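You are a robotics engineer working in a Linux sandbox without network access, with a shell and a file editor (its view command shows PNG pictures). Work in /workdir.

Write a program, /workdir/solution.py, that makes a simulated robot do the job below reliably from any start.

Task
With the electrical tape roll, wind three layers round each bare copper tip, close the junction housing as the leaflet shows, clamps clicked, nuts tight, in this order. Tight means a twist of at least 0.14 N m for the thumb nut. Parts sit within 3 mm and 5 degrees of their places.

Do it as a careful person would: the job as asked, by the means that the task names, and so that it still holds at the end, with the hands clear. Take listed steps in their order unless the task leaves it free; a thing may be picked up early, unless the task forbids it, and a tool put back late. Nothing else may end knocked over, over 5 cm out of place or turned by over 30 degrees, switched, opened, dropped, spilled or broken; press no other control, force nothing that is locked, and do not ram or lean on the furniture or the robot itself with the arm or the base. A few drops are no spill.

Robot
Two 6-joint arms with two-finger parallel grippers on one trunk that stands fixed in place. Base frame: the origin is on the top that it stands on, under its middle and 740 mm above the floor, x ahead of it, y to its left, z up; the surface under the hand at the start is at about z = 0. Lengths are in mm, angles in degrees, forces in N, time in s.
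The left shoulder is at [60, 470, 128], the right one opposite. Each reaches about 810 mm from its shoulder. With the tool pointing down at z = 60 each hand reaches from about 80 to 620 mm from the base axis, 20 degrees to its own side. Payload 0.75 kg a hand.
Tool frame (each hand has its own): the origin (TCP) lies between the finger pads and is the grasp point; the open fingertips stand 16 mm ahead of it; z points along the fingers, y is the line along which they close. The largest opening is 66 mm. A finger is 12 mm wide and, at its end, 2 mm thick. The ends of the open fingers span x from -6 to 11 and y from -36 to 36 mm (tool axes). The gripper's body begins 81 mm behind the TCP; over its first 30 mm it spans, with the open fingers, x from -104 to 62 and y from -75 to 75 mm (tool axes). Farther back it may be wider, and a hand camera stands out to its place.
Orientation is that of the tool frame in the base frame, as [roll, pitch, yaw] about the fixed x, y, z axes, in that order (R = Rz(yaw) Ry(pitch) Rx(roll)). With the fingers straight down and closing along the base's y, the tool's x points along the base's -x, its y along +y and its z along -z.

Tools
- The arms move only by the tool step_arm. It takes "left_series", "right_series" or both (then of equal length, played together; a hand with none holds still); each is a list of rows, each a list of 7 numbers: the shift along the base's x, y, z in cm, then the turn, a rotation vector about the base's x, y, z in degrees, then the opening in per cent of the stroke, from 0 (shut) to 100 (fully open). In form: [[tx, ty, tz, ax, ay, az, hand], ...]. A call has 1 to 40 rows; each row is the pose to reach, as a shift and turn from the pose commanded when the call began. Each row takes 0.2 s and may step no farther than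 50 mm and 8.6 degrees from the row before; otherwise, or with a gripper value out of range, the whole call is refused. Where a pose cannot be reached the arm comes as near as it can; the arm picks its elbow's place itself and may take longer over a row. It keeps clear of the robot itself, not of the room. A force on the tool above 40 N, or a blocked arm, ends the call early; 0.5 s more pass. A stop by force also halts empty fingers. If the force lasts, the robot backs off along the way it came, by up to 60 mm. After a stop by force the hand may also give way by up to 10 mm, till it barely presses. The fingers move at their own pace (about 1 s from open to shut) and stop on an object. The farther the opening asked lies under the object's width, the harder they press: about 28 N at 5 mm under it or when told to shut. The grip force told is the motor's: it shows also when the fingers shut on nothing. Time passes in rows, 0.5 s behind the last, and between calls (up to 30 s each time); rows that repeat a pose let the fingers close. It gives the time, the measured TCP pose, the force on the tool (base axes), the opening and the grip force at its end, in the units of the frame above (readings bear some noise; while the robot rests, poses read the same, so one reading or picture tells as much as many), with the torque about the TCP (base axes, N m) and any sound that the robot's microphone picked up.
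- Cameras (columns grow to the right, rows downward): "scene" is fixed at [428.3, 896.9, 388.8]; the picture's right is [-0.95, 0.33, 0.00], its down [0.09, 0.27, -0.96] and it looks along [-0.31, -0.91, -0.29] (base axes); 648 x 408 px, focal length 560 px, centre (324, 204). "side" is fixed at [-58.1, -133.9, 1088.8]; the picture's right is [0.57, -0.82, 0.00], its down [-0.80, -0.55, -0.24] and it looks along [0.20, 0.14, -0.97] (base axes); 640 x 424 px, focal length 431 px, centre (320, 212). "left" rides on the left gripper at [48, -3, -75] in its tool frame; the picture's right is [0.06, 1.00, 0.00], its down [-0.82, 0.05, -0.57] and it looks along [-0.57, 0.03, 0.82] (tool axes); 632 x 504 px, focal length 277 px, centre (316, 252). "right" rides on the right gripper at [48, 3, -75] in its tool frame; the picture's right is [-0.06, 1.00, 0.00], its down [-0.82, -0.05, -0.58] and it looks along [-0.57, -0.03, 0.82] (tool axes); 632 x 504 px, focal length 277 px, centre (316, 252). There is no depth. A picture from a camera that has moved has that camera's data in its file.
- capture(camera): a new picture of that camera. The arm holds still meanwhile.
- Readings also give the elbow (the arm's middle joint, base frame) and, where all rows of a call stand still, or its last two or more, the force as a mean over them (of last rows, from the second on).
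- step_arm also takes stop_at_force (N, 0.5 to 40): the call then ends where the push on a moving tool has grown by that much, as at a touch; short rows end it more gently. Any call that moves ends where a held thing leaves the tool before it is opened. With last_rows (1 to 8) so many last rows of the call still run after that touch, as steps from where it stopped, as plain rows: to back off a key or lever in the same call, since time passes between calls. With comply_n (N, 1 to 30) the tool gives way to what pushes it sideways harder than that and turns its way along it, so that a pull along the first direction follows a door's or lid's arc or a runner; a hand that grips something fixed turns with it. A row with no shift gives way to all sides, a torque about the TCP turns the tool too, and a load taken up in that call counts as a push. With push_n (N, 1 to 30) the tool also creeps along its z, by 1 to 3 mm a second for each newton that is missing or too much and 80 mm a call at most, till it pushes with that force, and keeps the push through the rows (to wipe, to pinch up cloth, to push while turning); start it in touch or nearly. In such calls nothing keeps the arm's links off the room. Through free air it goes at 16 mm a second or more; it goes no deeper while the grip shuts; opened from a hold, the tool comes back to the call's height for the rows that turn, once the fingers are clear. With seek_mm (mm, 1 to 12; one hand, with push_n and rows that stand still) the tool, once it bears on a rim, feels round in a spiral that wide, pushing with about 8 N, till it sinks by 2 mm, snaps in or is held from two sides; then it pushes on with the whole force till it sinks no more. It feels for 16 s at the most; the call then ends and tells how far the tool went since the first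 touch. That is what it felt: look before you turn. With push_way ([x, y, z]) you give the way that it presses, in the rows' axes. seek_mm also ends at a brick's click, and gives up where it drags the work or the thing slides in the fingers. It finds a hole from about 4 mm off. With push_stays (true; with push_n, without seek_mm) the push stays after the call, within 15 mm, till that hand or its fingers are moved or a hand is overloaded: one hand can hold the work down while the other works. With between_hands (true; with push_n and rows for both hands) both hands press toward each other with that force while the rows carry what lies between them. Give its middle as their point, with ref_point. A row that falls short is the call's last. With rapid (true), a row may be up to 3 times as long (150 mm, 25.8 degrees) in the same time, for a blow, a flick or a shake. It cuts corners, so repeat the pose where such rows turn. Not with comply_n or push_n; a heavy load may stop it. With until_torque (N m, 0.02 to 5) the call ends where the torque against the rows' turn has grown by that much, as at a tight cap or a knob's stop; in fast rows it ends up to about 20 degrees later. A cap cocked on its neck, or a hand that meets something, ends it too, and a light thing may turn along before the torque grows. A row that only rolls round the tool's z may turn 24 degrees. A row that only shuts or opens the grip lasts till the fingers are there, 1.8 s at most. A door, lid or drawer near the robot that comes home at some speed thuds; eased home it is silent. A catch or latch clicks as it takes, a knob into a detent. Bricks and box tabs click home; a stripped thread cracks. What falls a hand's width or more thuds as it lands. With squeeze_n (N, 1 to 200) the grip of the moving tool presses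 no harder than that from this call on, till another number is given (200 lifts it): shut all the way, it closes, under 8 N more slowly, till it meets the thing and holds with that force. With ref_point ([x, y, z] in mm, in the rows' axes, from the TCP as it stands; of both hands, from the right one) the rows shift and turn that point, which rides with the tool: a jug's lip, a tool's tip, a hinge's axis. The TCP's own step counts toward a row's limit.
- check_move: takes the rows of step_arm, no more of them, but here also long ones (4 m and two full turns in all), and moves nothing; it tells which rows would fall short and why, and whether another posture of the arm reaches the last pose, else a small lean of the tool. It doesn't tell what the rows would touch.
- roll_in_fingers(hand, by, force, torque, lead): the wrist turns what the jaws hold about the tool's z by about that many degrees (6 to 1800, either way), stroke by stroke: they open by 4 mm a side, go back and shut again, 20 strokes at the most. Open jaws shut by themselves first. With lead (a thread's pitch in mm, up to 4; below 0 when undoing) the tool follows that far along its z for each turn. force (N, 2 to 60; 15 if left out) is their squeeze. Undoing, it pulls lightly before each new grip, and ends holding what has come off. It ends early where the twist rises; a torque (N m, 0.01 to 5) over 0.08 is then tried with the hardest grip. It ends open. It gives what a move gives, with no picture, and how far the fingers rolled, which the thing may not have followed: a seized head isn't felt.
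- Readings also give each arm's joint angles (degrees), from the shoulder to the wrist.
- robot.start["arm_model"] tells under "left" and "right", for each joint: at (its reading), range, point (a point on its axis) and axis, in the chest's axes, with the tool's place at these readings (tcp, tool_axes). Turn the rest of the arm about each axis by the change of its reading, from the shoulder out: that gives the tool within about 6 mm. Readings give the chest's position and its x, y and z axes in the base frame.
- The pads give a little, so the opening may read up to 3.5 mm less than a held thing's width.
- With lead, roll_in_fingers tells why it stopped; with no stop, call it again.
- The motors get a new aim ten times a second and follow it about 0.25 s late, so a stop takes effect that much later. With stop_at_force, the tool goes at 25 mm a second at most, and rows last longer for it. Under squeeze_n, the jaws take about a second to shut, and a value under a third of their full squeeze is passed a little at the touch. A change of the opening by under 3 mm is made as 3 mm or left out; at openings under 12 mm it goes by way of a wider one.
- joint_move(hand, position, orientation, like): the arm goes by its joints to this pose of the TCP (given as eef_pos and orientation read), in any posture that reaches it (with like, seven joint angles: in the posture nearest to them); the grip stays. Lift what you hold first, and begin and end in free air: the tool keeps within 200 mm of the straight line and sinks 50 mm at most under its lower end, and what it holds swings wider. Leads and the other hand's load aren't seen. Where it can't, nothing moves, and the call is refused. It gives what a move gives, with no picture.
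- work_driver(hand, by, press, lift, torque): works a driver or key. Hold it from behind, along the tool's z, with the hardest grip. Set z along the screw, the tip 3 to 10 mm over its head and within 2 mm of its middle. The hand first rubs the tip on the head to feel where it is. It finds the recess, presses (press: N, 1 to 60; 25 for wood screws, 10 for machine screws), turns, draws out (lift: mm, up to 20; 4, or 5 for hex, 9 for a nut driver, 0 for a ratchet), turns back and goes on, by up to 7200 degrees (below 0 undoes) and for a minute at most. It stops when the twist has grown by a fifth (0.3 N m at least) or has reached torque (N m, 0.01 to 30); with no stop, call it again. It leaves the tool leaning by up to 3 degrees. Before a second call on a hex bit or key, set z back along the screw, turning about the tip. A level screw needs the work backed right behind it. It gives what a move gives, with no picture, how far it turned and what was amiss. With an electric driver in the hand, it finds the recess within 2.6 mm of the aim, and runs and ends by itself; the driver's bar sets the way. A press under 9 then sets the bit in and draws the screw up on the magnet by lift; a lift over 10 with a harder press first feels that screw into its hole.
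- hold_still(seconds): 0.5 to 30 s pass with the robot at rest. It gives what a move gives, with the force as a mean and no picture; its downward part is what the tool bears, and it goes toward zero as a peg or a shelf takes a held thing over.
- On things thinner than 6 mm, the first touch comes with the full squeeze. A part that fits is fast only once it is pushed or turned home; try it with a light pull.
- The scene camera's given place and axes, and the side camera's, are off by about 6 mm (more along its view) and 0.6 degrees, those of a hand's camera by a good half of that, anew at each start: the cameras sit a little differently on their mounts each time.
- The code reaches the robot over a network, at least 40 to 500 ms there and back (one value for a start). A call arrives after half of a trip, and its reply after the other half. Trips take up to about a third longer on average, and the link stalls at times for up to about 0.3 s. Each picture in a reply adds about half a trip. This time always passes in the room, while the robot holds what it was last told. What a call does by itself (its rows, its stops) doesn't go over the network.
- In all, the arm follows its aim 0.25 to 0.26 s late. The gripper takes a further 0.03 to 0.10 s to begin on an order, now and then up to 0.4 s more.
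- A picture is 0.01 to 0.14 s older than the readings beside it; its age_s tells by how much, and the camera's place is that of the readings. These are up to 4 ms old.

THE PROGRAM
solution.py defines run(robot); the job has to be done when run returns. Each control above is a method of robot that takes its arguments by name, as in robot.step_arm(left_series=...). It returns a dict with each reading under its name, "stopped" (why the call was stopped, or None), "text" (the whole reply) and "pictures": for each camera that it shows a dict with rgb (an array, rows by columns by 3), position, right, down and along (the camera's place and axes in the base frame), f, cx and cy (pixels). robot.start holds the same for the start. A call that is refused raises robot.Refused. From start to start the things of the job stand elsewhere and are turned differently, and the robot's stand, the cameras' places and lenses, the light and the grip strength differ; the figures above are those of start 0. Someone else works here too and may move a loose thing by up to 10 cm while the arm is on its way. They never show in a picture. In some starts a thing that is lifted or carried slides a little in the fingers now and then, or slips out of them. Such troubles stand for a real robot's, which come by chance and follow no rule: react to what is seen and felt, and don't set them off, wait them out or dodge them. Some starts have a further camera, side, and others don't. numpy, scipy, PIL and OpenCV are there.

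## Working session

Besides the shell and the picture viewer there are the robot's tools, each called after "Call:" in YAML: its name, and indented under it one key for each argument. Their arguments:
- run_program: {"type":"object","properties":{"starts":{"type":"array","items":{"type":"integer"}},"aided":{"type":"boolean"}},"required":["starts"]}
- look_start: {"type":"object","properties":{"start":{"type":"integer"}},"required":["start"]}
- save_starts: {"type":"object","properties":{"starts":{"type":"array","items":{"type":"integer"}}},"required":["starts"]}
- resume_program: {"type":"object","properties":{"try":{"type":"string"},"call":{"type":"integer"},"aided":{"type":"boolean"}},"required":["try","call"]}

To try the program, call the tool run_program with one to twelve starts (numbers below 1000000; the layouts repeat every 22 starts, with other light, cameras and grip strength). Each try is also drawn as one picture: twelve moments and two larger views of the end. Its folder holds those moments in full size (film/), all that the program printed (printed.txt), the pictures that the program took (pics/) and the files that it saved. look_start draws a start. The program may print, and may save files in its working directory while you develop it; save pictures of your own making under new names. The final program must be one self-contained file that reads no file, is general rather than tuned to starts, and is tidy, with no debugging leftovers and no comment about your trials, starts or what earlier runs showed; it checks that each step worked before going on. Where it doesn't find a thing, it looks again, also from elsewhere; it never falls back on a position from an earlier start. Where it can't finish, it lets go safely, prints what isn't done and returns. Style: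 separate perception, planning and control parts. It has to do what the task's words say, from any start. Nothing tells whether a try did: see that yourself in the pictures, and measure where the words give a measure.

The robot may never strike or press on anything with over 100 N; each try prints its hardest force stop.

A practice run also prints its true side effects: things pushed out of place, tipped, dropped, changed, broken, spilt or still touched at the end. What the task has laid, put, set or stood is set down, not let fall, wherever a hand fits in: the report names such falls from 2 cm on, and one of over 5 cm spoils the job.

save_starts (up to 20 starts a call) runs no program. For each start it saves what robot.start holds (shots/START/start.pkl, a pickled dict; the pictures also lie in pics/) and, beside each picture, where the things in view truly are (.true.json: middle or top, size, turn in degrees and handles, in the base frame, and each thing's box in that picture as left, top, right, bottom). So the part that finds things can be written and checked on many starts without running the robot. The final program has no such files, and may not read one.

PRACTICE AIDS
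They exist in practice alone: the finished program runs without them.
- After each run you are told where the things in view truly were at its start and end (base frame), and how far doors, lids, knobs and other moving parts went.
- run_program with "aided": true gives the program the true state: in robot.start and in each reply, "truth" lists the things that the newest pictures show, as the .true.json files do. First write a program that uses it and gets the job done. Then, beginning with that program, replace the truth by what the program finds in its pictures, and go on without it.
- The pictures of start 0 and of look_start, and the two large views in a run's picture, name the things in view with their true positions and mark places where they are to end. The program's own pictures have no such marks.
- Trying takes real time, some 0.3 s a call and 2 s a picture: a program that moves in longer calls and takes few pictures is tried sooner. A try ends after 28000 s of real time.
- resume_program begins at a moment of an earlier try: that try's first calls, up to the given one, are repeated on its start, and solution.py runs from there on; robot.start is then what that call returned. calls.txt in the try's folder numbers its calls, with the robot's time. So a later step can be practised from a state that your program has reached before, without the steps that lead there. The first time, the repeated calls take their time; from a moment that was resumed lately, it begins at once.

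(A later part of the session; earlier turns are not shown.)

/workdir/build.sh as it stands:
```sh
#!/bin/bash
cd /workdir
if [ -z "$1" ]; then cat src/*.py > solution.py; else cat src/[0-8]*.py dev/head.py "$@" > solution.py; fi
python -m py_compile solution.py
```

```bash
cd /workdir; cat src/18_errors.py src/20_planning.py
```

```text
# ---- Where the hands truly are

class ArmErrors:
    """Learns how far the tool truly lies from its reading, as a Gaussian process over the
    joint angles, from views of the housing."""

    BASE = np.array([10.0, 10.0, 3.0, 1.0, 1.0, 2.5])
    LOCAL = np.array([0.6, 0.6, 0.5, 0.15, 0.15, 0.15])
    NOISE = np.array([0.2, 0.2, 0.2, 0.05, 0.05, 0.05])

    def __init__(self, chain):
        self.chain = chain
        self.postures, self.features, self.tools, self.noises = [], [], [], []

    def features_at(self, q):
        tool, jacobian = self.chain.pose(q), self.chain.jacobian(q)
        base = np.eye(6)
        base[:3, 3:] = np.radians(np.cross(np.eye(3), tool.p - self.chain.shoulder)).T
        return np.hstack([2 * jacobian, base * self.BASE,
                          np.kron(np.eye(2), tool.R) * (1.5, 1.5, 1.5, 0.7, 0.7, 0.7),
                          jacobian * self.chain.gravity(q) * (0, 0.3, 0.5, 2, 2, 2),
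                          0.7 * jacobian * np.sin(np.radians(q)),
                          0.7 * jacobian * np.cos(np.radians(q))])

    def covariance_with(self, q, features):
        near = np.exp(-0.5 * np.square((np.array(self.postures) - q) / 18).sum(1))
        return (features @ np.vstack(self.features).T
                + np.kron(near, np.diag(self.LOCAL ** 2)))

    def add(self, q, tool, information):
        self.postures.append(q)
        self.features.append(self.features_at(q))
        self.tools.append(tool)
        self.noises.append(np.linalg.inv(information + 1e-4 * np.eye(6)) + np.diag(self.NOISE ** 2))
        self.solve()

    def change_frame(self, change):
        self.tools = [change @ tool for tool in self.tools]
        self.solve()

    def solve(self):
        joint = np.vstack([self.covariance_with(*each)
                           for each in zip(self.postures, self.features)])
        self.inverse = np.linalg.inv(joint + block_diag(*self.noises))
        self.weights = self.inverse @ np.concatenate(
            [self.chain.pose(q).twist_to(tool) for q, tool in zip(self.postures, self.tools)])

    def shoulder(self):
        """Where the arm's shoulder seems to be."""
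        shift = np.vstack(self.features)[:, 6:9].T @ self.weights * self.BASE[:3]
        return self.chain.shoulder + shift

    def twist(self, q):
        if not self.postures:
            return np.zeros(6)
        return self.covariance_with(q, self.features_at(q)) @ self.weights

    def spread(self, q):
        features = self.features_at(q)
        spread = features @ features.T + np.diag(self.LOCAL ** 2 + self.NOISE ** 2)
        if self.postures:
            shared = self.covariance_with(q, features)
            spread -= shared @ self.inverse @ shared.T
        return spread

    def true_pose(self, q):
        return self.chain.pose(q).moved(self.twist(q))

    def joints_for(self, pose, rounds=3):
        """The joint readings at which the tool truly has this pose."""
        q = self.chain.joints(pose)
        for _ in range(rounds):
            q = self.chain.joints(pose.moved(-self.twist(q)))
        return q


# ======================================================================================
# Planning
# ======================================================================================

def box_points(low, high, spacing):
    """Points all over the surface of a box."""
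    axes = [np.linspace(a, b, int(np.ceil(abs(b - a) / spacing)) + 1) for a, b in zip(low, high)]
    points = np.array(list(itertools.product(*axes)))
    return points[((points == low) | (points == high)).any(1)]


FINGER_POINTS = np.vstack([np.linspace(a, b, 10) for a, b in (
    ((-1, 0, 16.2), (-27, 6, -47)), ((9, 0, 16.2), (19, 6, -47)),
    ((-1, 2.3, 16.2), (-27, 30, -47)), ((9, 2.3, 16.2), (21, 30, -47)))]
    + [box_points((-27, 5, -70), (32, 35, -45), 15)])
BODY_POINTS = np.vstack([box_points(*each, 18) for each in (
    ((-20, -75, -100), (25, 75, -70)), ((25, -20, -100), (60, 20, -76)),
    ((-104, -22, -125), (-20, 22, -88)), ((-116, -22, -135), (-70, 22, -108)),
    ((-35, -40, -220), (35, 40, -100)))])
# The robot's camera pole and its arms' feet, as cylinders: two ends and a radius.
ROBOT_PARTS = [((0, 0, 0), (0, 0, 57), 50), ((0, 0, 0), (0, 0, 98), 32),
               ((0, 0, 98), (-165, 0, 570), 21),
               ((60, 470, 0), (60, 470, 180), 68), ((60, -470, 0), (60, -470, 180), 68)]


def hand_points(gap):
    finger = FINGER_POINTS + Y * gap / 2
    return np.vstack([finger, finger * (1, -1, 1), BODY_POINTS])


def distance_beyond(beyond):
    return (np.linalg.norm(np.maximum(beyond, 0), axis=1) + np.minimum(beyond.max(1), 0)).min()


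def box_distance(points, pose, half):
    return distance_beyond(np.abs(pose.inv()(points)) - half)


def cylinder_distance(points, a, b, radius):
    axis, offsets = np.subtract(b, a), points - np.add(a, b) / 2
    along = offsets @ unit(axis)
    across = np.linalg.norm(offsets - np.outer(along, unit(axis)), axis=1)
    return distance_beyond(np.c_[across - radius, np.abs(along) - np.linalg.norm(axis) / 2])


class Part:
    def __init__(self, kind, pose):
        self.kind, self.pose = kind, pose

    def distance(self, points):
        half = self.kind.half
        if self.kind in (ROLL, NUT):
            return cylinder_distance(points, self.pose(-Z * half), self.pose(Z * half), half[0])
        return box_distance(points, self.pose, half)


class Scene:
    """What is known to stand on the table."""

    def __init__(self, housing):
        self.housing = housing
        self.loose, self.fitted = [], []
        self.table = TableMap()
        self.upright = {1, -1}

    @property
    def covered(self):
        return any(part.kind is COVER for part in self.fitted)

    def end(self, side):
        """The housing's frame, turned so that this end (1 or -1) is the one at +y."""
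        return self.housing @ lying(0, 0, 90 - 90 * side)

    def solids(self):
        """The housing and what is fitted to it, as boxes that stand on the table: for each
        the pose of its foot, and its half width, half length and height."""
        solids = [(self.housing, BOARD), (self.housing, BOX)]
        for side in (1, -1):
            solids.append((self.end(side) @ Pose(Y * STUD_Y), np.array([3, 3, STUD_TOP])))
            if side in self.upright:
                solids.append((self.end(side) @ Pose(JOINT_PIVOT * (1, 1, 0)),
                               np.array([4, 4, JOINT_PIVOT[2] + JOINT_LENGTH])))
        return solids + [(lying(*part.pose.p[:2], part.pose.yaw), corner + Z * part.pose.p[2])
                         for part in self.fitted for corner in part.kind.blocks()]

    def level_at(self, point):
        local = np.abs(self.housing.inv()(point)[:2])
        if self.covered and (local < BOX[:2]).all():
            return BOX[2] + COVER.PLATE
        return BOARD[2] if (local < BOARD[:2]).all() else 0.0

    def clearance(self, points, ignore=None, floor=0.0):
        """How far the points are from everything that stands higher than the floor."""
        distances = [cylinder_distance(points, *each) for each in ROBOT_PARTS]
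        distances += [part.distance(points) for part in self.loose if part is not ignore]
        distances += [box_distance(points, pose, size) for pose, size in self.solids()
                      if size[2] > floor + 3]
        return min(*distances, self.table.distance(points))


# ---- Grasps

def grasp_at(point, pad, turn):
    """The tool in a part's frame, with the tool's point `pad` on the part's `point`."""
    return Pose(np.asarray(point, float) - turn @ pad, turn)


Grasp = namedtuple("Grasp", "tool width cost")
GRASPS = {
    ROLL: [Grasp(grasp_at(Z * 1.2, (4, 0, 10.7), pointing_down(0, pitch)), 49, -pitch / 15)
           for pitch in (0, -15)],
    NUT: [Grasp(grasp_at(Z * 1.0, (0.5, 0, 10.2), pointing_down()), 22, 0)]
    + [Grasp(grasp_at((0, 0, 0), (4, 0, 12.5), pointing_down(0, pitch)), 22, 1)
       for pitch in (12, -20, 40, -50, 90)],
    COVER: [Grasp(grasp_at(Z * 3.0, (4, 0, 10.7), pointing_down(90, pitch)), 30, -pitch / 15)
            for pitch in (0, -15)],
    CLAMP: [Grasp(grasp_at((0, 0, 0), (5.5, 0, 12.5), pointing_down(90, pitch)), 40, pitch % 90 > 0)
            for pitch in (0, 20, -20, 40, -50, 90, -90, 70, -70, 110, -110, 130, 180)]
    + [Grasp(grasp_at((x, 0, 0), (5.5, 0, 12.5), rot(X * turn) @ pointing_down()),
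             16 if turn % 180 == 0 else 20, 2.5)
       for turn in (0, 90, 180, -90) for x in (-11, 11)],
}
PLAY = 14.0         # how much wider than a part the fingers open
HOVER = 42.0        # height above a grasp from which the hand looks and comes down
ROOM = 20.0         # a clearance that is as good as any
DETOUR = 3.0        # the gain in rating that is worth setting a part down on the way
Plan = namedtuple("Plan", "rating arm grasp start goal direct")


class Errand:
    """Where a part has to go: to one of the goals, held in one of the grasps. With `shifts`
    it is not let go there, but moved about by these."""

    def __init__(self, kind, goals, grasps=None, shifts=None):
        self.kind, self.goals, self.shifts = kind, goals, shifts
        self.grasps = grasps or GRASPS[kind]


def rate_hand(scene, arm, tool, gap, floor, ignore=None):
    """Rates the room that the hand has at a pose and straight above it; below 0 it has none."""
    if tool.R[2, 2] > -0.6 or abs(tool.R[2, 1]) > 0.3:
        return -np.inf
    above = tool.shifted(Z * HOVER)
    room = min(ROOM, arm.margin(tool), arm.margin(above))
    if room < 0:
        return room - 100
    points = hand_points(gap)
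    room = min(room, 2 * (tool(BODY_POINTS)[:, 2].min() - floor) - 8,
               scene.clearance(np.vstack([tool(points), above(points)]), ignore, floor))
    awkward = np.abs(arm.chain.joints(tool)[[3, 5]]).sum() / 300 + 30 * abs(tool.R[2, 1])
    return min(room, 4.5 + room * 0.35) - awkward


def best_pose(scene, arm, part, grasp, poses, shifts=None):
    """Of these poses of the part, the one at which the hand has most room, and its rating."""
    gap = grasp.width if shifts else min(grasp.width + PLAY, arm.STROKE)
    best = (-np.inf, None)
    for pose in poses:
        rating = np.inf
        for at in map(pose.shifted, shifts or [0]):
            floor = min(at.p[2] - np.abs(at.R[2]) @ part.kind.half, STUD_TOP)
            rating = min(rating, rate_hand(scene, arm, at @ grasp.tool, gap, floor, part) - grasp.cost)
            if rating <= best[0]:
                break
        else:
            best = (rating, pose)
    return best


def alike(kind, pose):
    return [pose @ symmetry for symmetry in kind.symmetries]


def stopovers(scene, part):
    """Poses on free spots of the table near the housing at which a part may be set down."""
    kind, spots = part.kind, []
    body = box_points(-kind.half, kind.half, 15)
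    grid = np.array(list(itertools.product(range(100, 400, 20), range(-340, 360, 20))))
    for spot in grid[np.argsort(np.linalg.norm(grid - scene.housing.p[:2] * (1.3, 0.5), axis=1))]:
        if (len(spots) < 8 and all(np.linalg.norm(spot - other) > 70 for other in spots)
                and scene.clearance(Pose((*spot, 8))(body), part) > 32):
            spots.append(spot)
    yaws = (0,) if kind in (ROLL, NUT) else range(0, 180, 30)
    return [kind.resting(*spot, yaw + scene.housing.yaw, rest) for spot in spots for yaw in yaws
            for rest in kind.rests[:3 if kind is CLAMP else 1]]


def plan_carry(scene, arms, part, errand):
    """The next carry that brings a part to its goal: straight there, or to a free spot from
    which it is taken in another way."""
    kind = part.kind
    ways = list(itertools.product(arms, GRASPS[kind]))

    def ratings(poses, shifts=None):
        found = [best_pose(scene, arm, part, grasp, poses, shifts) for arm, grasp in ways]
        return np.array([each[0] for each in found]), [each[1] for each in found]

    first, starts = ratings(alike(kind, part.pose))
    last, goals = ratings(errand.goals, errand.shifts)
    last[[not any(grasp is each for each in errand.grasps) for _, grasp in ways]] = -np.inf
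    onward = last
    if np.minimum(first, last).max() < min(first.max(), last.max()) - DETOUR:
        table = [ratings(alike(kind, stop)) for stop in stopovers(scene, part)]
        room = np.array([each[0] for each in table]).reshape(-1, len(ways))
        for _ in range(2 if table else 0):
            worth = np.minimum(room, onward).max(1)
            through = np.minimum(room, worth[:, None])
            onward = np.maximum(last, through.max(0) - DETOUR)
    rating = np.minimum(first - (onward > last) * DETOUR, onward)
    way = int((rating + 0.01 * np.maximum(onward, -ROOM)).argmax())
    direct = onward[way] == last[way]
    goal = goals[way] if direct else table[through[:, way].argmax()][1][way]
    return Plan(rating[way] + DETOUR * (not direct), *ways[way], starts[way], goal, direct)


# ---- Routes

def straight_path(chain, start, goal, shares):
    """Poses at these shares of the straight way. The tool turns the way its joints allow."""
    q0, q1, twist = chain.joints(start), chain.joints(goal), start.twist_to(goal)
    if np.linalg.norm(twist[3:]) < 20 and np.abs(q1 - q0)[3:].max() < 150:
        return [start.moved(share * twist) for share in shares]
    return [Pose(start.p + share * twist[:3], chain.pose(q0 + share * (q1 - q0)).R)
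            for share in shares]


def plan_route(scene, arm, start, goal, points, ignore):
    """Waypoints from start to goal along which the points, in the tool's frame, stay clear."""
    def room_at(pose):
        return min(scene.clearance(pose(points), ignore), 5 * arm.margin(pose))

    def room_along(route):
        poses = [pose for a, b in zip([start] + route, route) for pose in straight_path(
            arm.chain, a, b, np.linspace(0, 1, 2 + int(np.abs(a.twist_to(b) * (1, 1, 1, 3, 3, 3)).max() / 15)))]
        jumps = np.abs(np.diff([arm.chain.joints(pose) for pose in poses], axis=0)).max()
        return min(map(room_at, poses)) if jumps < 45 else -np.inf

    def routes():
        yield [goal]
        for height in (max(start.p[2], goal.p[2]), 110, 150, 190):
            rise, fall = (Pose((*end.p[:2], max(height, end.p[2])), end.R) for end in (start, goal))
            yield [rise, fall, goal]
            for y in (goal.p[1] / 2 + 110 * arm.side, 260 * arm.side):
                via = np.array([240, y, max(height, 110)])
                yield [rise, Pose(via, goal.R), fall, goal]
                yield [rise, Pose(via, start.R), Pose(via, goal.R), fall, goal]

    wanted = min(ROOM, room_at(start) - 2, room_at(goal) - 2)
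    best = (-np.inf, None)
    for route in routes():
        best = max(best, (room_along(route), route), key=lambda each: each[0])
        if best[0] >= wanted:
            break
    if best[0] < min(wanted, 3):
        raise Trouble(f"no clear way for the {arm.name} hand to {goal.p.round()}")
    return best[1]
```

```bash
cd /workdir; cat src/30_control.py src/40_workbench.py
```

```text
# ======================================================================================
# Control
# ======================================================================================

class Dropped(Trouble):
    """A held part has left the fingers."""


Held = namedtuple("Held", "part in_tool gap")


class Friction:
    """Learns by how much each joint's aim has to lead it before the joint moves: the middle
    and the half width of its dead band."""

    SAG = np.array([0.0, -0.7, -0.55, 0.0, 0.0, 0.0])

    def __init__(self):
        self.state = np.c_[self.SAG, [0.34, 0.55, 0.55, 0.25, 0.18, 0.32]]
        self.spread = np.tile(spread_of(0.5, 0.1), (6, 1, 1))

    def reset(self):
        self.state[:, 0] = self.SAG
        self.spread[:, 0, 0] += 0.1

    def lead(self, ways):
        return self.state[:, 0] + ways * self.state[:, 1]

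    def learn(self, lead, ways, moved):
        travel = np.abs(moved).max()
        self.spread[:, 0, 0] += (0.03 + 0.01 * min(travel, 40)) ** 2
        for i, way in enumerate(ways):
            middle, band = self.state[i]
            edge, noise = lead[i], 0.11 + 0.015 * min(travel, 12)
            if way == 0:
                if abs(moved[i]) < 0.25:
                    continue
                way = np.sign(moved[i])
            elif way * moved[i] < 0.06:
                edge = way * max(way * edge + 0.12, way * middle + band)
            row = np.array([1.0, way])
            gain = self.spread[i] @ row / (row @ self.spread[i] @ row + noise ** 2)
            self.state[i] += gain * (edge - row @ self.state[i])
            self.spread[i] -= np.outer(gain, row @ self.spread[i])
        self.state = np.clip(self.state, np.c_[self.SAG - 2.5, [0.08] * 6],
                             np.c_[self.SAG + 2.5, [1.0] * 6])


class Arm:
    """One arm with its gripper and camera, moved in true poses."""

    ROW_TIME, ROW_SHIFT, ROW_TURN, CALL_ROWS = 0.2, 48.0, 8.3, 40
    STROKE = 66.1
    WEIGHTS = np.array([1.0, 1.0, 0.5, 0.7, 0.7, 1.2])      # of a miss in each axis
    JERK = np.array([0.08, 0.1, 0.1, 0.13, 0.15, 0.1])      # by which a joint misses a small step

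    def __init__(self, robot, name, side):
        self.robot, self.name, self.side = robot, name, side
        self.chain = Chain(side)
        self.errors = ArmErrors(self.chain)
        self.friction = Friction()
        self.take_readings(robot.start)
        self.aim = self.chain.pose(self.q + Friction.SAG)
        self.opening = self.STROKE
        self.held = None
        self.sounds = []
        picture = robot.start["pictures"][name]
        axes = np.column_stack([picture["right"], picture["down"], picture["along"]])
        self.mount = self.reading.inv() @ Pose(picture["position"],
                                               Rotation.from_matrix(axes).as_matrix())

    def take_readings(self, reply):
        self.reply = reply
        turn = Rotation.from_euler("xyz", reply[self.name + "_orientation"], degrees=True)
        self.reading = Pose(reply[self.name + "_eef_pos"], turn.as_matrix())
        self.q = self.chain.joints(self.reading)
        self.force = np.array(reply[self.name + "_ft_force"])
        self.moment = np.array(reply[self.name + "_moment"])
        self.gap = reply[self.name + "_finger_gap"]

    @property
    def pose(self):
        return self.errors.true_pose(self.q)

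    def look(self):
        picture = self.robot.capture(camera=self.name)["pictures"][self.name]
        return self.update(View(picture, self.pose, self.mount, self.gap, self.q))

    def update(self, view):
        """Give one of this arm's views the best known pose of its camera."""
        view.tool, view.mount = self.errors.true_pose(view.posture), self.mount
        view.hide_fingers()
        return view

    def take_reply(self, reply):
        self.take_readings(reply)
        self.sounds += re.findall(r"heard: (.*)", reply["text"])

    def rebase(self):
        """Go on from the reading after the robot has changed the aim by itself."""
        self.aim = self.reading
        self.friction.reset()

    def anchor(self):
        """In free air, give the robot the aim outright, so that the two agree on it."""
        aim = self.chain.pose(self.q + Friction.SAG)
        try:
            self.take_reply(self.robot.joint_move(
                hand=self.name, position=aim.p.tolist(), like=self.reply[self.name + "_joint angles"],
                orientation=Rotation.from_matrix(aim.R).as_euler("xyz", degrees=True).tolist()))
        except self.robot.Refused:
            return
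        self.aim = aim
        self.friction.reset()

    def send(self, aims, **options):
        """Play these aims, one a row; returns why that ended early, or None."""
        rows, last = [], self.aim
        for aim in aims:
            step = last.twist_to(aim)
            parts = int(max(np.linalg.norm(step[:3]) / self.ROW_SHIFT,
                            np.linalg.norm(step[3:]) / self.ROW_TURN)) + 1
            rows += [last.moved(step * (k + 1) / parts) for k in range(parts)]
            last = aim
        percent = float(np.clip(100 * self.opening / self.STROKE, 0, 100))
        for first in range(0, len(rows), self.CALL_ROWS):
            batch = rows[first:first + self.CALL_ROWS]
            series = [[*(self.aim.twist_to(row) * (0.1, 0.1, 0.1, 1, 1, 1)).tolist(), percent]
                      for row in batch]
            self.take_reply(self.robot.step_arm(**{self.name + "_series": series}, **options))
            self.aim = batch[-1]
            short = re.search(r"hand out of reach.*", self.reply["text"])
            if short or "commanded pose is now" in self.reply["text"]:
                self.rebase()
            if self.held and self.gap < self.held.gap - 5:
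                raise Dropped(f"the {self.held.part.kind.name} slipped out of the fingers")
            if self.reply["stopped"] or short:
                return self.reply["stopped"] or short.group()
        return None

    def follow(self, poses, touching=False, **options):
        """Pass through these true poses, one a row, leading each joint by its friction."""
        start = anchor = self.q
        ways, aims = np.zeros(6), []
        for pose in poses:
            q = self.errors.joints_for(pose)
            going = np.abs(q - anchor) > 0.03
            ways = np.where(going, np.sign(q - anchor), ways)
            anchor = np.where(going, q, anchor)
            aims.append(self.chain.pose(q + self.friction.lead(ways)))
        stopped = self.send(aims + aims[-1:], **options)
        if not (stopped or touching):
            self.friction.learn(self.chain.joints(self.aim) - self.q, ways, self.q - start)
        return stopped

    def path(self, target, speed):
        """One pose a row along the straight way to the target, easing in and out."""
        start = self.pose
        length = max(np.linalg.norm(target.p - start.p),
                     3 * np.abs(self.chain.joints(target) - self.chain.joints(start)).max())
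        count = max(1, int(np.ceil(1.5 * length / (speed * self.ROW_TIME))))
        return straight_path(self.chain, start, target,
                             0.5 - 0.5 * np.cos(np.pi * np.arange(1, count + 1) / count))

    def miss(self, target):
        twist = self.pose.twist_to(target) * self.WEIGHTS
        return max(np.linalg.norm(twist[:3]), np.linalg.norm(twist[3:]))

    def nearer(self, target):
        """A pose near the target that takes only those joints whose step outweighs its jerk."""
        miss = self.pose.twist_to(target) * self.WEIGHTS
        jacobian = self.chain.jacobian(self.q) * self.WEIGHTS[:, None]
        options = []
        for joints in list(itertools.product((0, 1), repeat=6))[1:]:
            moving = jacobian * joints
            step = np.linalg.lstsq(moving, miss, rcond=None)[0]
            options.append((np.sum((miss - moving @ step) ** 2) + np.sum((moving * self.JERK) ** 2), step))
        return self.errors.true_pose(self.q + min(options, key=lambda each: each[0])[1])

    def margin(self, target):
        return self.chain.margin(self.errors.joints_for(target, rounds=1))

    def go(self, target, speed=150.0, within=None, **options):
        """Move to a true pose; with `within`, correct until the tool is that near.
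        Returns why the move ended early, or None."""
        if self.margin(target) < 0:
            raise Trouble(f"the {self.name} arm does not reach {target.p.round()}")
        stopped = self.follow(self.path(target, speed), **options)
        for _ in range(7 if within else 0):
            if stopped or self.miss(target) < within:
                return stopped
            stopped = self.follow(self.path(self.nearer(target), 20.0), **options)
        if within and not stopped and self.miss(target) > within + 4:
            self.friction.reset()
            return "it does not get to its aim"
        return stopped

    def sink(self, target, beyond):
        """Come straight down in small steps until something bears the tool, at most so far
        beyond the target. The steps are the smaller the stiffer the arm is."""
        lever = np.hypot(*(target.p - self.chain.shoulder)[:2])
        step = np.clip((lever / 200) ** 2, 1.0, 4.0)
        for height in np.arange(self.pose.p[2] - target.p[2] - step, -beyond - step, -step):
            stopped = self.go(target.shifted(Z * height), 20, touching=True)
            if stopped or (height < 3 and self.pose.p[2] - target.p[2] - height > 0.5 + step / 2):
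                return

    def move(self, target, speed=150.0, within=None):
        """Move through free air."""
        stopped = self.go(target, speed, within)
        if stopped:
            raise Trouble(f"the {self.name} hand was held up: {stopped}")

    @property
    def carried(self):
        """The pose of the held part."""
        return self.pose @ self.held.in_tool

    def placing(self, pose):
        """The tool's pose at which the held part has this pose."""
        return pose @ self.held.in_tool.inv()

    def grip(self, opening, **options):
        """Set the fingers' gap, with the joints at rest in the middle of their dead bands."""
        rest = self.chain.pose(self.q + self.friction.lead(0))
        rows = 2 + int(abs(opening - self.gap) / 12)
        self.opening = opening
        return self.send([rest] * rows, **options)

    def sight_housing(self, view, housing, covered=False):
        """Correct the arm's error model, and the view's pose, by the housing in the view."""
        fit = fit_tool_to_housing(view, housing, 4 * self.errors.spread(view.posture), covered)
        if fit.support < 0.6 or fit.count < 60:
            return False
        self.errors.add(view.posture, view.tool.moved(fit.x), fit.information)
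        view.tool = self.errors.true_pose(view.posture)
        return True


class Workbench:
    """Both arms and the scene: looking, travelling, picking up and setting down."""

    WANTED = {ROLL: 1, CLAMP: 2, COVER: 1, NUT: 2}

    def __init__(self, robot):
        self.arms = [Arm(robot, "left", 1), Arm(robot, "right", -1)]
        self.scene = None

    # ---- Moving about

    @staticmethod
    def survey_pose(arm, y):
        return Pose((200, arm.side * y, 250), pointing_down(-90 * arm.side))

    def park_pose(self, arm):
        return self.survey_pose(arm, 400)

    def travel(self, arm, goal, within=None):
        """Bring one hand to a pose by a clear way, with the other hand parked."""
        for other in self.arms:
            if other is not arm and other.miss(self.park_pose(other)) > 30:
                self.route(other, self.park_pose(other))
        self.route(arm, goal, within)

    def route(self, arm, goal, within=None):
        route = [goal]
        if self.scene:
            points, ignore = hand_points(arm.gap), None
            if arm.held:
                part, half = arm.held.part, arm.held.part.kind.half
                points = np.vstack([points, arm.held.in_tool(box_points(-half, half, 12))])
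                ignore = part
            route = plan_route(self.scene, arm, arm.pose, goal, points, ignore)
        for pose in route:
            if pose is goal or arm.miss(pose) > 8:
                arm.move(pose, 130 if arm.held else 220, within if pose is goal else None)

    def park(self):
        for arm in sorted(self.arms, key=lambda each: each.pose.p[2]):
            self.route(arm, self.park_pose(arm))

    # ---- Looking

    def sweep(self, arm, offset=0.0):
        views = []
        for y in (590, 470, 350, 230, 110, 0):
            self.travel(arm, self.survey_pose(arm, y).shifted(np.array([1, arm.side, 0]) * offset))
            views.append(arm.look())
        return views

    def get_bearings(self):
        """Calibrate cameras and arms, and find the housing and the loose parts."""
        for arm in sorted(self.arms, key=lambda each: -each.side * each.pose.p[1]):
            arm.anchor()
            self.route(arm, self.park_pose(arm))
        views = {arm: self.sweep(arm) for arm in self.arms}
        for arm in self.arms:
            arm.mount, fit = fit_mount(views[arm])
            if fit.support < 0.6:
                raise Trouble(f"the {arm.name} camera does not show its fingers")
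        found = [(*find_housing(arm.update(view)), arm, view)
                 for arm in self.arms for view in views[arm][2:]]
        found.sort(key=lambda each: -each[0])
        if found[0][0] < 0.35:
            raise Trouble("the housing is not in sight")
        self.scene = Scene(found[0][1])
        for score, _, arm, view in found:
            if score > 0.3:
                arm.sight_housing(arm.update(view), self.scene.housing)
        for arm in self.arms[::-1]:
            self.calibrate(arm)
        left, right = (arm.errors.shoulder() for arm in self.arms)
        middle = np.mean([arm.chain.shoulder for arm in self.arms], axis=0)
        change = lying(*middle[:2]) @ lying(*(left + right)[:2] / 2, bearing(left - right) - 90).inv()
        self.scene.housing = change @ self.scene.housing
        for arm in self.arms:
            arm.errors.change_frame(change)
        self.take_stock([arm.update(view) for arm in self.arms for view in views[arm]])

    def calibrate(self, arm):
        """Look at the housing from several sides and heights."""
        seen = 0
        for x, y, z, yaw, pitch in ((50, 50, 170, 20, 10), (10, 40, 150, -20, -14),
                                    (20, 110, 150, -60, 20), (-10, 110, 145, -110, 0),
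                                    (0, 190, 130, -90, -25)):
            goal = Pose(self.scene.housing.p + (x, y * arm.side, z),
                        pointing_down(yaw * arm.side, pitch))
            self.travel(arm, goal)
            seen += arm.sight_housing(arm.look(), self.scene.housing)
        if seen < 3:
            raise Trouble(f"the {arm.name} camera does not make out the housing")

    def take_stock(self, views):
        """Set the scene's loose parts, and its map of the rest, by these views."""
        scene = self.scene
        sightings = sorted((each for view in views for each in detect_parts(view, scene.level_at)),
                           key=lambda each: -each.score)
        scene.loose = []
        for _, kind, pose in sightings:
            known = scene.fitted + scene.loose
            if (sum(part.kind is kind for part in known) < self.WANTED[kind]
                    and all(np.linalg.norm((part.pose.p - pose.p)[:2]) > 18 for part in known)):
                scene.loose.append(Part(kind, pose))
        scene.table = TableMap()
        for view in views:
            for part in scene.loose:
                hide_part(view, part.kind, part.pose, 8)
            for pose, half in scene.solids():
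                view.hide(view.camera.inv()(pose(box_points(half * (-1, -1, 0), half, 1000))), 6)
            scene.table.add(view)
        scene.table.settle()

    def loose(self, kind):
        """The parts of this kind that are not fitted yet; looks again if there is none."""
        for offset in (35, -35, None):
            parts = [part for part in self.scene.loose if part.kind is kind]
            if parts:
                return parts
            if offset:
                self.look_again(offset)
        raise Trouble(f"no loose {kind.name} is in sight")

    def look_again(self, offset=0.0):
        views = []
        for arm in self.arms:
            self.travel(arm, self.park_pose(arm))
            arm.grip(arm.STROKE)
            views += self.sweep(arm, offset)
        self.take_stock(views)

    def sight_housing(self, arm):
        view = arm.look()
        arm.sight_housing(view, self.scene.housing, self.scene.covered)
        return view

    def track(self, arm, part):
        """Measure a part from close by; whether it is about where it was thought to be."""
        view = arm.look()
        pose, fit = fit_part(view, part.kind, part.pose, spread_of(5, 5, 3, 1.2, 1.2, 5))
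        if fit.support > 0.6 and fit.count > 40 and outline_contrast(view, part.kind, pose) > 0.25:
            part.pose = pose
            return True
        return False

    def look_at_held(self, arm, housing=True):
        """Measure how the held part sits in the fingers, and where the housing is."""
        view, held = arm.look(), arm.held
        for slack in (1, 3):
            pose, fit = fit_part(view, held.part.kind, view.tool @ held.in_tool,
                                 slack ** 2 * spread_of(1.5, 1.5, 1.5, 2, 2, 2), held=True)
            if fit.support > 0.55 and fit.count > 30:
                arm.held = held._replace(in_tool=view.tool.inv() @ pose)
                break
        if housing:
            hide_part(view, held.part.kind, arm.carried)
            arm.sight_housing(view, self.scene.housing, self.scene.covered)
        return view

    # ---- Picking up and setting down

    def pick(self, part, plan):
        """Take a part as planned. Returns False if it is no longer there."""
        arm, grasp, part.pose = plan.arm, plan.grasp, plan.start
        opening = min(grasp.width + PLAY, arm.STROKE)
        arm.grip(opening)
        self.travel(arm, (part.pose @ grasp.tool).shifted(Z * HOVER), within=3)
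        if not self.track(arm, part) or np.linalg.norm(part.pose.p - plan.start.p) > 20:
            return False
        arm.move((part.pose @ grasp.tool).shifted(Z * 24), 50, within=1)
        if not self.track(arm, part):
            return False
        arm.move((part.pose @ grasp.tool).shifted(Z * 7), 50, within=0.7)
        arm.go(part.pose @ grasp.tool, 20, touching=True)
        arm.grip(0)
        if abs(arm.gap + 1.5 - grasp.width) > 4:
            self.let_go(arm, opening)
            return False
        in_tool = arm.pose.inv() @ part.pose
        arm.held = Held(part, Pose(grasp.tool.inv().p * Y + in_tool.p * (1, 0, 1), in_tool.R), arm.gap)
        arm.go(arm.pose.shifted(Z * 25), 50)
        self.look_at_held(arm, housing=False)
        return True

    def let_go(self, arm, opening=None):
        """Open the fingers and lift the hand straight up."""
        opening, arm.held = opening or min(arm.gap + PLAY, arm.STROKE), None
        arm.grip(opening)
        arm.go(arm.pose.shifted(Z * HOVER), 60)

    def set_down(self, arm, goal):
        part = arm.held.part
        self.travel(arm, arm.placing(goal).shifted(Z * 25), within=3)
        self.look_at_held(arm)
        arm.move(arm.placing(goal).shifted(Z * 7), 50, within=1)
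        arm.sink(arm.placing(goal), 6)
        part.pose = Pose((*arm.carried.p[:2], goal.p[2]), goal.R)
        self.let_go(arm)

    def fetch(self, errand):
        """Take a loose part so that it can go to the errand's goal, if need be by way of free
        spots. Returns the arm that holds it and the goal."""
        for _ in range(9):
            part, plan = max(((part, plan_carry(self.scene, self.arms, part, errand))
                              for part in self.loose(errand.kind)),
                             key=lambda each: each[1].rating + DETOUR * each[1].direct)
            if plan.rating < 0:
                raise Trouble(f"no room to take the {errand.kind.name}")
            if not self.pick(part, plan):
                self.look_again()
            elif plan.direct:
                return plan.arm, plan.goal
            else:
                self.set_down(plan.arm, plan.goal)
        raise Trouble(f"could not get hold of the {errand.kind.name}")

    def align(self, arm, goal, within=0.6):
        """Bring the held part to a pose in free air, by sight."""
        for _ in range(3):
            arm.move(arm.placing(goal), 40, within)
            self.look_at_held(arm)
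            if arm.miss(arm.placing(goal)) < within + 0.3:
                return

    def lower_onto(self, arm, touch, depth):
        """Lower the held part to the pose at which it meets its pins, and that much further.
        Returns how far it sank."""
        self.align(arm, touch.shifted(Z * 7))
        arm.move(arm.placing(touch.shifted(Z * 3.5)), 20, within=0.55)
        arm.go(arm.placing(touch.shifted(-Z * depth)), 15, touching=True)
        return touch.p[2] - arm.carried.p[2]

    def slip_on(self, arm, seat, pins):
        """Slip the held part over two pins of this height, down to its seat."""
        touch = seat.shifted(Z * pins)
        self.travel(arm, arm.placing(touch.shifted(Z * 22)), within=2)
        self.look_at_held(arm)
        for _ in range(4):
            if self.lower_onto(arm, touch, 6.5) < 3:
                arm.follow([arm.placing(touch.shifted(rot(Z * 40 * k) @ X * min(k, 27 - k, 20) / 7 - Z * 6.5))
                            for k in range(28)], touching=True)
            if arm.carried.p[2] < touch.p[2] - 3:
                arm.sink(arm.placing(seat), 4)
                if arm.carried.p[2] < seat.p[2] + 4:
                    return
            arm.go(arm.placing(touch.shifted(Z * 12)), 20, touching=True)
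        raise Trouble(f"the {arm.held.part.kind.name} does not go onto its pins")
```

```bash
cd /workdir; cat dev/x4.py dev/head.py dev/lib.py dev/ed.py tools.py dev/plans.py
```

```text
def tr(b,name,cam='scene'): return [(t['centre'],t.get('tilt'),t.get('yaw'),t.get('foot_top_z'),t.get('now')) for t in thing(b.arms[0].robot.capture(camera=cam),name)]
def tape(b):
    sc=b.scene
    def around(side,turn,radius): return sc.end(side)(JOINT_PIVOT+Z*71.75)-sc.housing.p+radius*sc.housing.R@rot(-Z*360*turn)@X
    shifts=[around(s,t/8,47) for s in(1,-1) for t in range(8)]+[around(s,3.28,47)+Z*(215-HOVER) for s in(1,-1)]
    arm,g=b.fetch(Errand(ROLL,[sc.housing@lying(0,0,y) for y in range(-45,46,15)],shifts=shifts));home=arm.held.part.pose
    for side in(-1,1):
        at=lambda t,r:g.shifted(around(side,t,r))
        b.travel(arm,arm.placing(at(0,40).shifted(Z*40)),within=3);b.look_at_held(arm)
        b.align(arm,at(0,36),0.8)
        arm.go(arm.placing(at(0,23.5)),12,touching=True);say(arm,'press %s'%at(0,23.5).twist_to(arm.carried));arm.look('press')
        arm.go(arm.placing(at(0,40)),15,touching=True);arm.look('back')
        marks=[0,.5,1,1.5,2,2.5,2.75,2.85,2.95,3.05,3.15,3.25,3.35,3.5,3.75,4,4.28] if side<0 else [0,.25,.5,.75,1,1.5,2,2.5,3,3.28]
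        for t0,t1 in zip(marks,marks[1:]):
            ts=np.linspace(t0,t1,int(np.ceil((t1-t0)*30))+1)[1:]
            arm.follow([arm.placing(at(t,40+2*t)) for t in ts],touching=True);say(arm,'turn %.2f %s'%(t1,at(t1,40+2*t1).twist_to(arm.carried)));b.look_at_held(arm)
        p=arm.pose
        for z in(40,90,130,170,215):
            arm.go(p.shifted(Z*z),70,touching=True);say(arm,'lift %d'%z);note(tr(b,'twisted'))
    b.set_down(arm,home)
def bend(b,side):
    sc=b.scene;E=sc.end(side)
    def tool(a): return E@grasp_at(JOINT_PIVOT+rot(X*a)@np.array([0,5.5,46.]),np.array([4,0,FINGERTIP]),rot(-X*25)@pointing_down(0 if side>0 else 180))
    arm=b.arms[0] if side>0 else b.arms[1]
    arm.grip(arm.STROKE)
    b.travel(arm,tool(-14).shifted(Z*60));b.sight_housing(arm);arm.grip(0)
    arm.move(tool(-14),50,within=1);b.sight_housing(arm);arm.move(tool(-14),50,within=1)
    arm.follow([tool(a) for a in np.linspace(-14,103,32)[1:]],touching=True);say(arm,'bend miss %s'%arm.pose.twist_to(tool(103)))
    arm.go(arm.pose.shifted(Z*60),50);sc.upright.discard(side);arm.grip(arm.STROKE);arm.look('bent');note(tr(b,'twisted'))
def fitted(b,part,seat): part.pose=seat;b.scene.loose.remove(part);b.scene.fitted.append(part)
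def clamp(b,side):
    sc=b.scene;seat=sc.end(side)@Pose((0,PIN_Y,BOARD[2]+10))
    arm,g=b.fetch(Errand(CLAMP,alike(CLAMP,seat)));part=arm.held.part
    b.slip_on(arm,g,11);say(arm,'on %s'%g.twist_to(arm.carried))
    if side>0:
      for z in(-6,-9,-12,-15):
        arm.go(arm.placing(g.shifted(Z*z)),15,touching=True);say(arm,'clamp z %d: %s'%(z,g.twist_to(arm.carried)))
        if 'snap' in arm.reply['text'] or arm.force[2]>30: break
      b.look_at_held(arm)
    b.let_go(arm);fitted(b,part,g);arm.look('after');note(tr(b,'clamp',arm.name))
    top=sc.housing@grasp_at(sc.housing.inv()(seat.p)+Z*10,np.array([4,0,FINGERTIP]),pointing_down(-90*arm.side))
    arm.grip(0);b.travel(arm,top.shifted(Z*20),within=1);b.sight_housing(arm);arm.move(top.shifted(Z*5),30,within=.6)
    for z in(-2,-5,-8,-11,-14,-17,-20):
        arm.go(top.shifted(Z*z),15,touching=True);say(arm,'press z %d: %s'%(z,top.twist_to(arm.pose)))
        if arm.force[2]>30: break
    arm.go(top.shifted(Z*40),40,touching=True);arm.grip(arm.STROKE);arm.look('pressed');note(tr(b,'clamp',arm.name))
def cover(b):
    sc=b.scene;seat=sc.housing@Pose(Z*(BOX[2]+10));er=Errand(COVER,alike(COVER,seat))
    plan=plan_carry(sc,b.arms,b.loose(COVER)[0],er)
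    b.travel(plan.arm,(plan.goal@plan.grasp.tool).shifted(Z*14),within=2);b.sight_housing(plan.arm)
    arm,g=b.fetch(er);part=arm.held.part
    b.slip_on(arm,g,11);say(arm,'on %s'%g.twist_to(arm.carried))
    b.let_go(arm);fitted(b,part,g);arm.look('after');note(tr(b,'cover',arm.name))
def nut(b,side):
    sc=b.scene;seat=sc.end(side)@Pose((0,STUD_Y,STUD_TOP+8))
    arm,g=b.fetch(Errand(NUT,alike(NUT,seat),GRASPS[NUT][:1]));part=arm.held.part
    b.travel(arm,arm.placing(g.shifted(Z*22)),within=2)
    note('sank',b.lower_onto(arm,g,3));say(arm,'nut %s in tool %s'%(g.twist_to(arm.carried),Pose().twist_to(arm.held.in_tool)))
    b.look_at_held(arm);arm.held=None
    for k in range(12):
        arm.take_readings(arm.robot.roll_in_fingers(hand=arm.name,by=360,lead=1.0,torque=0.25));say(arm,'rolled %s'%arm.q);arm.look('rolled');note(tr(b,'nut',arm.name))
        if k==0: note(arm.reply['text'])
        if 'twist' in arm.reply['text'] or 'torque' in arm.reply['text']: break
    arm.rebase();b.let_go(arm,40);fitted(b,part,g.shifted(-Z*7.6));arm.look('after')
def experiment(robot):
    b=B[0]=Workbench(robot);b.get_bearings();note('H',b.scene.housing.p,b.scene.housing.yaw,[(p.kind.name,p.pose.p) for p in b.scene.loose])
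    tape(b)
    for s in(1,-1): bend(b,s)
    for s in(1,-1): clamp(b,s)
    cover(b)
    for s in(1,-1): nut(b,s)
    b.park()


# ---- development harness
import pickle, time, traceback
np.set_printoptions(suppress=True, linewidth=170, precision=1)
LOG=[];TRACE=[];B=[None];CALLS=[]
def note(*a): TRACE.append(' '.join(str(x) for x in a))
_look=Arm.look
def look(self,tag=''):
    import sys
    v=_look(self); LOG.append((self.name,tag or sys._getframe(1).f_code.co_name,v,self.q.copy(),self.held,self.friction.state.copy(),self.chain.joints(self.aim)-self.q)); note('#%d'%(len(LOG)-1),self.name[0],LOG[-1][1],self.pose.p,'t',self.reply['clock']); return v
Arm.look=look
_take=Arm.take_readings
def take(self,reply):
    _take(self,reply)
    known=('clock','left_','right_','left joints','right joints','chest','stops so far')
    extra=[l for l in reply['text'].split('\n') if l.strip() and not l.startswith(known)] if 'pictures' not in reply or not reply['pictures'] else []
    CALLS.append((self.name,reply['clock'],self.q.copy(),self.force,self.moment,self.gap))
    if extra: note('  >>',reply['clock'],self.name[0],' | '.join(extra)[:330])
Arm.take_readings=take
_fp=fit_part
def fit_part(view,kind,guess,spread,held=False):
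    import sys
    p,f=_fp(view,kind,guess,spread,held)
    if sys._getframe(1).f_code.co_name!='detect_parts':
        note('   fit',kind.name,'held' if held else '',f.x,'%.2f'%f.support,f.count);view.parts=getattr(view,'parts',[])+[(kind.name,(view.camera.inv()@p).p,(view.camera.inv()@p).R)]
    return p,f
_fh=fit_tool_to_housing
def fit_tool_to_housing(view,housing,spread,covered=False):
    f=_fh(view,housing,spread,covered);note('   housing',np.array2string(f.x,precision=2),'%.2f'%f.support,f.count)
    c=(view.tool.moved(f.x)@view.mount).inv()@housing;view.housing=(c.p,c.R,f.support,f.count,f.information);return f
_pc=plan_carry
def plan_carry(scene,arms,part,errand):
    t=time.time();p=_pc(scene,arms,part,errand)
    note('plan',part.kind.name,part.pose.p,'->',round(float(p.rating),1),p.arm.name,'direct' if p.direct else 'stop',p.goal and p.goal.p,p.grasp.width,p.start and (p.start@p.grasp.tool).R[:,2],p.goal and (p.goal@p.grasp.tool).R[:,2],'%.1fs'%(time.time()-t))
    return p
_send=Arm.send
SENDS=[]
def send(self,aims,**o):
    q0=self.q.copy();a0=self.chain.joints(self.aim)
    try: return _send(self,aims,**o)
    finally: SENDS.append((self.name,self.reply['clock'],q0,a0,np.array([self.chain.joints(a) for a in aims]),self.q.copy(),self.force,self.moment,self.reply[self.name+'_joint angles']))
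Arm.send=send
def dump():
    pickle.dump(SENDS,open('sends.pkl','wb'))
    H=B[0].scene.housing if B[0] and B[0].scene else Pose()
    pickle.dump([dict(hand=n,tag=t,rgb=v.rgb,f=v.f,cx=v.centre[0]+.5,cy=v.centre[1]+.5,tool=(v.tool.p,v.tool.R),mount=(v.mount.p,v.mount.R),gap=v.gap,q=q,lead=ld,parts=getattr(v,'parts',[]),housing=getattr(v,'housing',None),H=(H.p,H.R)) for n,t,v,q,h,fr,ld in LOG],open('log.pkl','wb'))
    open('trace.txt','w').write('\n'.join(TRACE));pickle.dump(CALLS,open('calls.pkl','wb'))
def things(r):
    t=r['truth']; return t if isinstance(t,list) else t['things']
def thing(r,name): return [t for t in things(r) if name in t['name']]
def say(a,tag): note(tag,a.pose.p,'F',a.force,'M',np.array2string(a.moment,precision=2),'gap',a.gap)
def run(robot):
    try: experiment(robot)
    except Exception: print(traceback.format_exc()[-700:])
    finally: dump()
import sys,glob,types; sys.path.insert(0,'/workdir')
from tools import *
import numpy as np
np.set_printoptions(suppress=True,linewidth=170,precision=2)
for f in sorted(glob.glob('/workdir/src/[0-8]*.py')): exec(compile(open(f).read(),f,'exec'))
def rpose(rd,h): return Pose(rd[h+'_eef_pos'],Rotation.from_euler('xyz',rd[h+'_orientation'],degrees=True).as_matrix())
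def campose(p):
    u,_,v=np.linalg.svd(np.column_stack([p['right'],p['down'],p['along']]));return Pose(p['position'],u@v)
def draw(view,pose,edges,z=1,col=(0,255,255),im=None,box=None):
    im=cv2.resize(view.rgb,None,fx=z,fy=z,interpolation=cv2.INTER_CUBIC) if im is None else im
    at=pose(edges.points if hasattr(edges,'points') else edges)
    for u in view.pixels(at)[at[:,2]>5]:
        if np.abs(u).max()<3000: cv2.circle(im,(int(((u[0]+.5)*z-.5)*16),int(((u[1]+.5)*z-.5)*16)),12,col,-1,cv2.LINE_AA,4)
    return im
def views(run):
    o=[]
    for d in pickle.load(open(glob.glob(f'/workdir/runs/{run}*/log.pkl')[0],'rb')):
        v=View(d,Pose(*d['tool']),Pose(*d['mount']),d['gap']);v.hide_fingers();v.tag=d['tag'];v.hand=d['hand'];v.q=d['q'];v.d=d;o.append(v)
    return o
def sub(f,a,b):
    f='/workdir/src/'+f if '/' not in f else f
    s=open(f).read(); assert s.count(a)>=1,(f,a); open(f,'w').write(s.replace(a,b,1))
def between(f,a,b,new):
    "replace from the start of a up to (not including) b"
    f='/workdir/src/'+f if '/' not in f else f
    s=open(f).read(); i=s.index(a); j=s.index(b,i+len(a)) if b else len(s); open(f,'w').write(s[:i]+new+s[j:])
import pickle, json, numpy as np, cv2
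from PIL import Image
def load(s): return pickle.load(open(f'/workdir/shots/{s}/start.pkl','rb'))
def truth(s,c='scene'): return json.load(open(f'/workdir/shots/{s}/pics/000_{c}.true.json'))['things']
def montage(ims,cols,out,scale=1.0):
    ims=[cv2.resize(i,None,fx=scale,fy=scale,interpolation=cv2.INTER_AREA if scale<1 else cv2.INTER_CUBIC) for i in ims]
    h=max(i.shape[0] for i in ims); w=max(i.shape[1] for i in ims)
    rows=(len(ims)+cols-1)//cols
    M=np.zeros((rows*h,cols*w,3),np.uint8)
    for k,i in enumerate(ims):
        M[(k//cols)*h:(k//cols)*h+i.shape[0],(k%cols)*w:(k%cols)*w+i.shape[1]]=i
    Image.fromarray(M).save(out)
def crop(im,x0,y0,x1,y1,z=4,gamma=1.0,grid=0):
    c=im[max(y0,0):y1,max(x0,0):x1]
    if gamma!=1: c=(255*(c/255.)**gamma).astype(np.uint8)
    c=cv2.resize(c,None,fx=z,fy=z,interpolation=cv2.INTER_CUBIC)
    if grid:
        for x in range((x0//grid+1)*grid,x1,grid):
            cv2.line(c,(int((x-x0+.5)*z),0),(int((x-x0+.5)*z),8),(255,255,0),1); cv2.putText(c,str(x),(int((x-x0)*z)-10,20),0,0.4,(255,255,0),1)
        for y in range((y0//grid+1)*grid,y1,grid):
            cv2.line(c,(0,int((y-y0+.5)*z)),(8,int((y-y0+.5)*z)),(255,255,0),1); cv2.putText(c,str(y),(10,int((y-y0)*z)+5),0,0.4,(255,255,0),1)
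    return c
def pics(f):
    L=pickle.load(open(f,'rb'))
    return [dict(list(r['pictures'].values())[0],cam=list(r['pictures'])[0]) for r in L]
exec(open('/workdir/dev/lib.py').read())
import os,time
class FA:
    STROKE=66.1
    def __init__(s,n,side): s.name,s.side,s.chain=n,side,Chain(side)
    def margin(s,t): return s.chain.margin(s.chain.joints(t))
arms=[FA('L',1),FA('R',-1)]
def layout(s,flip=1):
    T={}
    for c in('scene','side','left','right'):
        if os.path.exists(f'/workdir/shots/{s}/pics/000_{c}.true.json'):
            for t in truth(s,c): T[(t['name'],tuple(t.get('centre',())))]=t
    h=[t for t in T.values() if t['name']=='junction housing'][0]
    sc=Scene(lying(*h['centre'][:2]))
    for t in T.values():
        k={'lead clamp':CLAMP,'thumb nut':NUT,'junction cover':COVER,'electrical tape roll':ROLL}.get(t['name'])
        if k: sc.loose.append(Part(k,k.resting(*t['centre'][:2],t['yaw']+90,rot(X*90*flip) if k is CLAMP else np.eye(3))))
    g=TABLE_GRID;sc.table.to_tall=(385-g[0]).astype(np.float32)
    return sc
def show(p): return '%s%.0f/w%d,t%.0f>%.0f'%(p.arm.name,p.rating,p.grasp.width,*[np.degrees(np.arccos(-(x@p.grasp.tool).R[2,2]*.9999)) for x in(p.start,p.goal)]) if p.goal and p.start else 'NONE'
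def fetch(sc,er):
    o=''
    for k in range(4):
        L=[p for p in sc.loose if p.kind is er.kind]
        part,pl=max(((p,plan_carry(sc,arms,p,er)) for p in L),key=lambda e:e[1].rating+DETOUR*e[1].direct)
        if pl.direct: return part,pl,o+show(pl)
        part.pose=pl.goal;o+=show(pl)+'@%d,%d+'%tuple(pl.goal.p[:2])
    return part,pl,o+'LOOP'
if __name__=='__main__':
  for s in map(int,sys.argv[1:]):
    t0=time.time();sc=layout(s,1 if s%2 else -1);o=[]
    tips=[sc.end(d)(JOINT_PIVOT+Z*71.75)-sc.housing.p for d in(1,-1)]
    shifts=[t+47*rot(Z*a)@X for t in tips for a in range(0,360,45)]+[t+47*rot(Z*-100)@X+Z*(215-HOVER) for t in tips]
    _,pl,t=fetch(sc,Errand(ROLL,[sc.housing@lying(0,0,y) for y in range(-45,46,15)],shifts=shifts));o.append(t+' y%.0f'%pl.goal.yaw)
    sc.upright=set()
    for kind,seat in[(CLAMP,sc.end(d)@Pose((0,PIN_Y,21.9))) for d in(1,-1)]+[(COVER,sc.housing@Pose(Z*57.6))]+[(NUT,sc.end(d)@Pose((0,STUD_Y,58.9))) for d in(1,-1)]:
        part,pl,t=fetch(sc,Errand(kind,alike(kind,seat),GRASPS[NUT][:1] if kind is NUT else None));o.append(t);sc.loose.remove(part);part.pose=seat;sc.fitted.append(part)
    print(s,' | '.join(o),'%.0fs'%(time.time()-t0),flush=True)
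```

```bash
cd /workdir; sed -e 's/marks=\[0,.5,1,1.5.*$/marks=[0,1,2,3,3.28]/' dev/x4.py > dev/x6.py; grep -n marks= dev/x6.py; ./build.sh dev/x6.py
```

```text
13:        marks=[0,1,2,3,3.28]
```

Call:
run_program:
  starts: [22]
  aided: true

```text
start 22: the program ran to its end; ended at 715 s after 400 calls; force stops 1, the hardest at 49 N; side effects: none; picture: runs/011_start22/film.png
truly, at the start (base frame, mm): electrical tape roll middle [120.0, -220.0, 9.0], turned 107.0 degrees; junction housing middle [180.0, 0.0, 29.0], turned -90.0 degrees; junction cover middle [214.0, 310.0, 10.0], turned -105.0 degrees; lead clamp middle [79.0, 167.0, 8.0], turned 93.0 degrees; thumb nut middle [306.0, 19.0, 8.0], turned -46.0 degrees; lead clamp middle [93.0, 289.0, 8.0], turned 99.0 degrees; thumb nut middle [56.0, -273.0, 8.0], turned -149.0 degrees; blue twisted joint middle [194.0, -45.0, 62.0], turned to 0.0 degrees (shut 0.0, open 90.0); jointed plug lead middle [311.0, 281.0, 5.0]; leaflet middle [497.0, 123.0, 133.0], turned -90.0 degrees; red twisted joint middle [166.0, 45.0, 62.0], turned to 0.0 degrees (shut 0.0, open 90.0); taping card middle [525.0, -235.0, 133.0], turned -88.0 degrees; dead lead plug middle [361.0, 490.0, 8.0], turned -175.0 degrees
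truly, at the end (base frame, mm): electrical tape roll middle [122.0, -219.0, 9.0], turned 111.0 degrees; junction housing middle [180.0, 0.0, 29.0], turned -90.0 degrees; junction cover middle [214.0, 310.0, 10.0], turned -105.0 degrees; lead clamp middle [180.0, 112.0, 23.0], turned -90.0 degrees; thumb nut middle [306.0, 19.0, 8.0], turned -46.0 degrees; lead clamp middle [93.0, 289.0, 8.0], turned 99.0 degrees; thumb nut middle [56.0, -273.0, 8.0], turned -149.0 degrees; red twisted joint middle [166.0, 7.0, 24.0], turned to 90.0 degrees (shut 0.0, open 90.0); blue twisted joint middle [194.0, -7.0, 24.0], turned to 90.0 degrees (shut 0.0, open 90.0); jointed plug lead middle [311.0, 281.0, 5.0]; dead lead plug middle [361.0, 490.0, 8.0], turned -175.0 degrees; leaflet middle [497.0, 123.0, 133.0], turned -90.0 degrees
truly, parts that move: blue twisted joint turns from 0 (shut) to 90 (open) degrees: 0 at the start, 0 to 90 on the way, 90 at the end; red twisted joint turns from 0 (shut) to 90 (open) degrees: 0 at the start, 0 to 90 on the way, 90 at the end
=1);b.sight_housing(arm);arm.move(top.shifted(Z*5),30,within=.6)
                ~~~~~~~~^^^^^^^^^^^^^^^^^^^^^^^^^^^^^^^^
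  File "solution.py", line 1315, in travel
    self.route(arm, goal, within)
    ~~~~~~~~~~^^^^^^^^^^^^^^^^^^^
  File "solution.py", line 1328, in route
    arm.move(pose, 130 if arm.held else 220, within if pose is goal else None)
    ~~~~~~~~^^^^^^^^^^^^^^^^^^^^^^^^^^^^^^^^^^^^^^^^^^^^^^^^^^^^^^^^^^^^^^^^^^
  File "solution.py", line 1262, in move
    stopped = self.go(target, speed, within)
  File "solution.py", line 1239, in go
    raise Trouble(f"the {self.name} arm does not reach {target.p.round()}")
<run_path>.Trouble: the right arm does not reach [177. 120.  68.]
```

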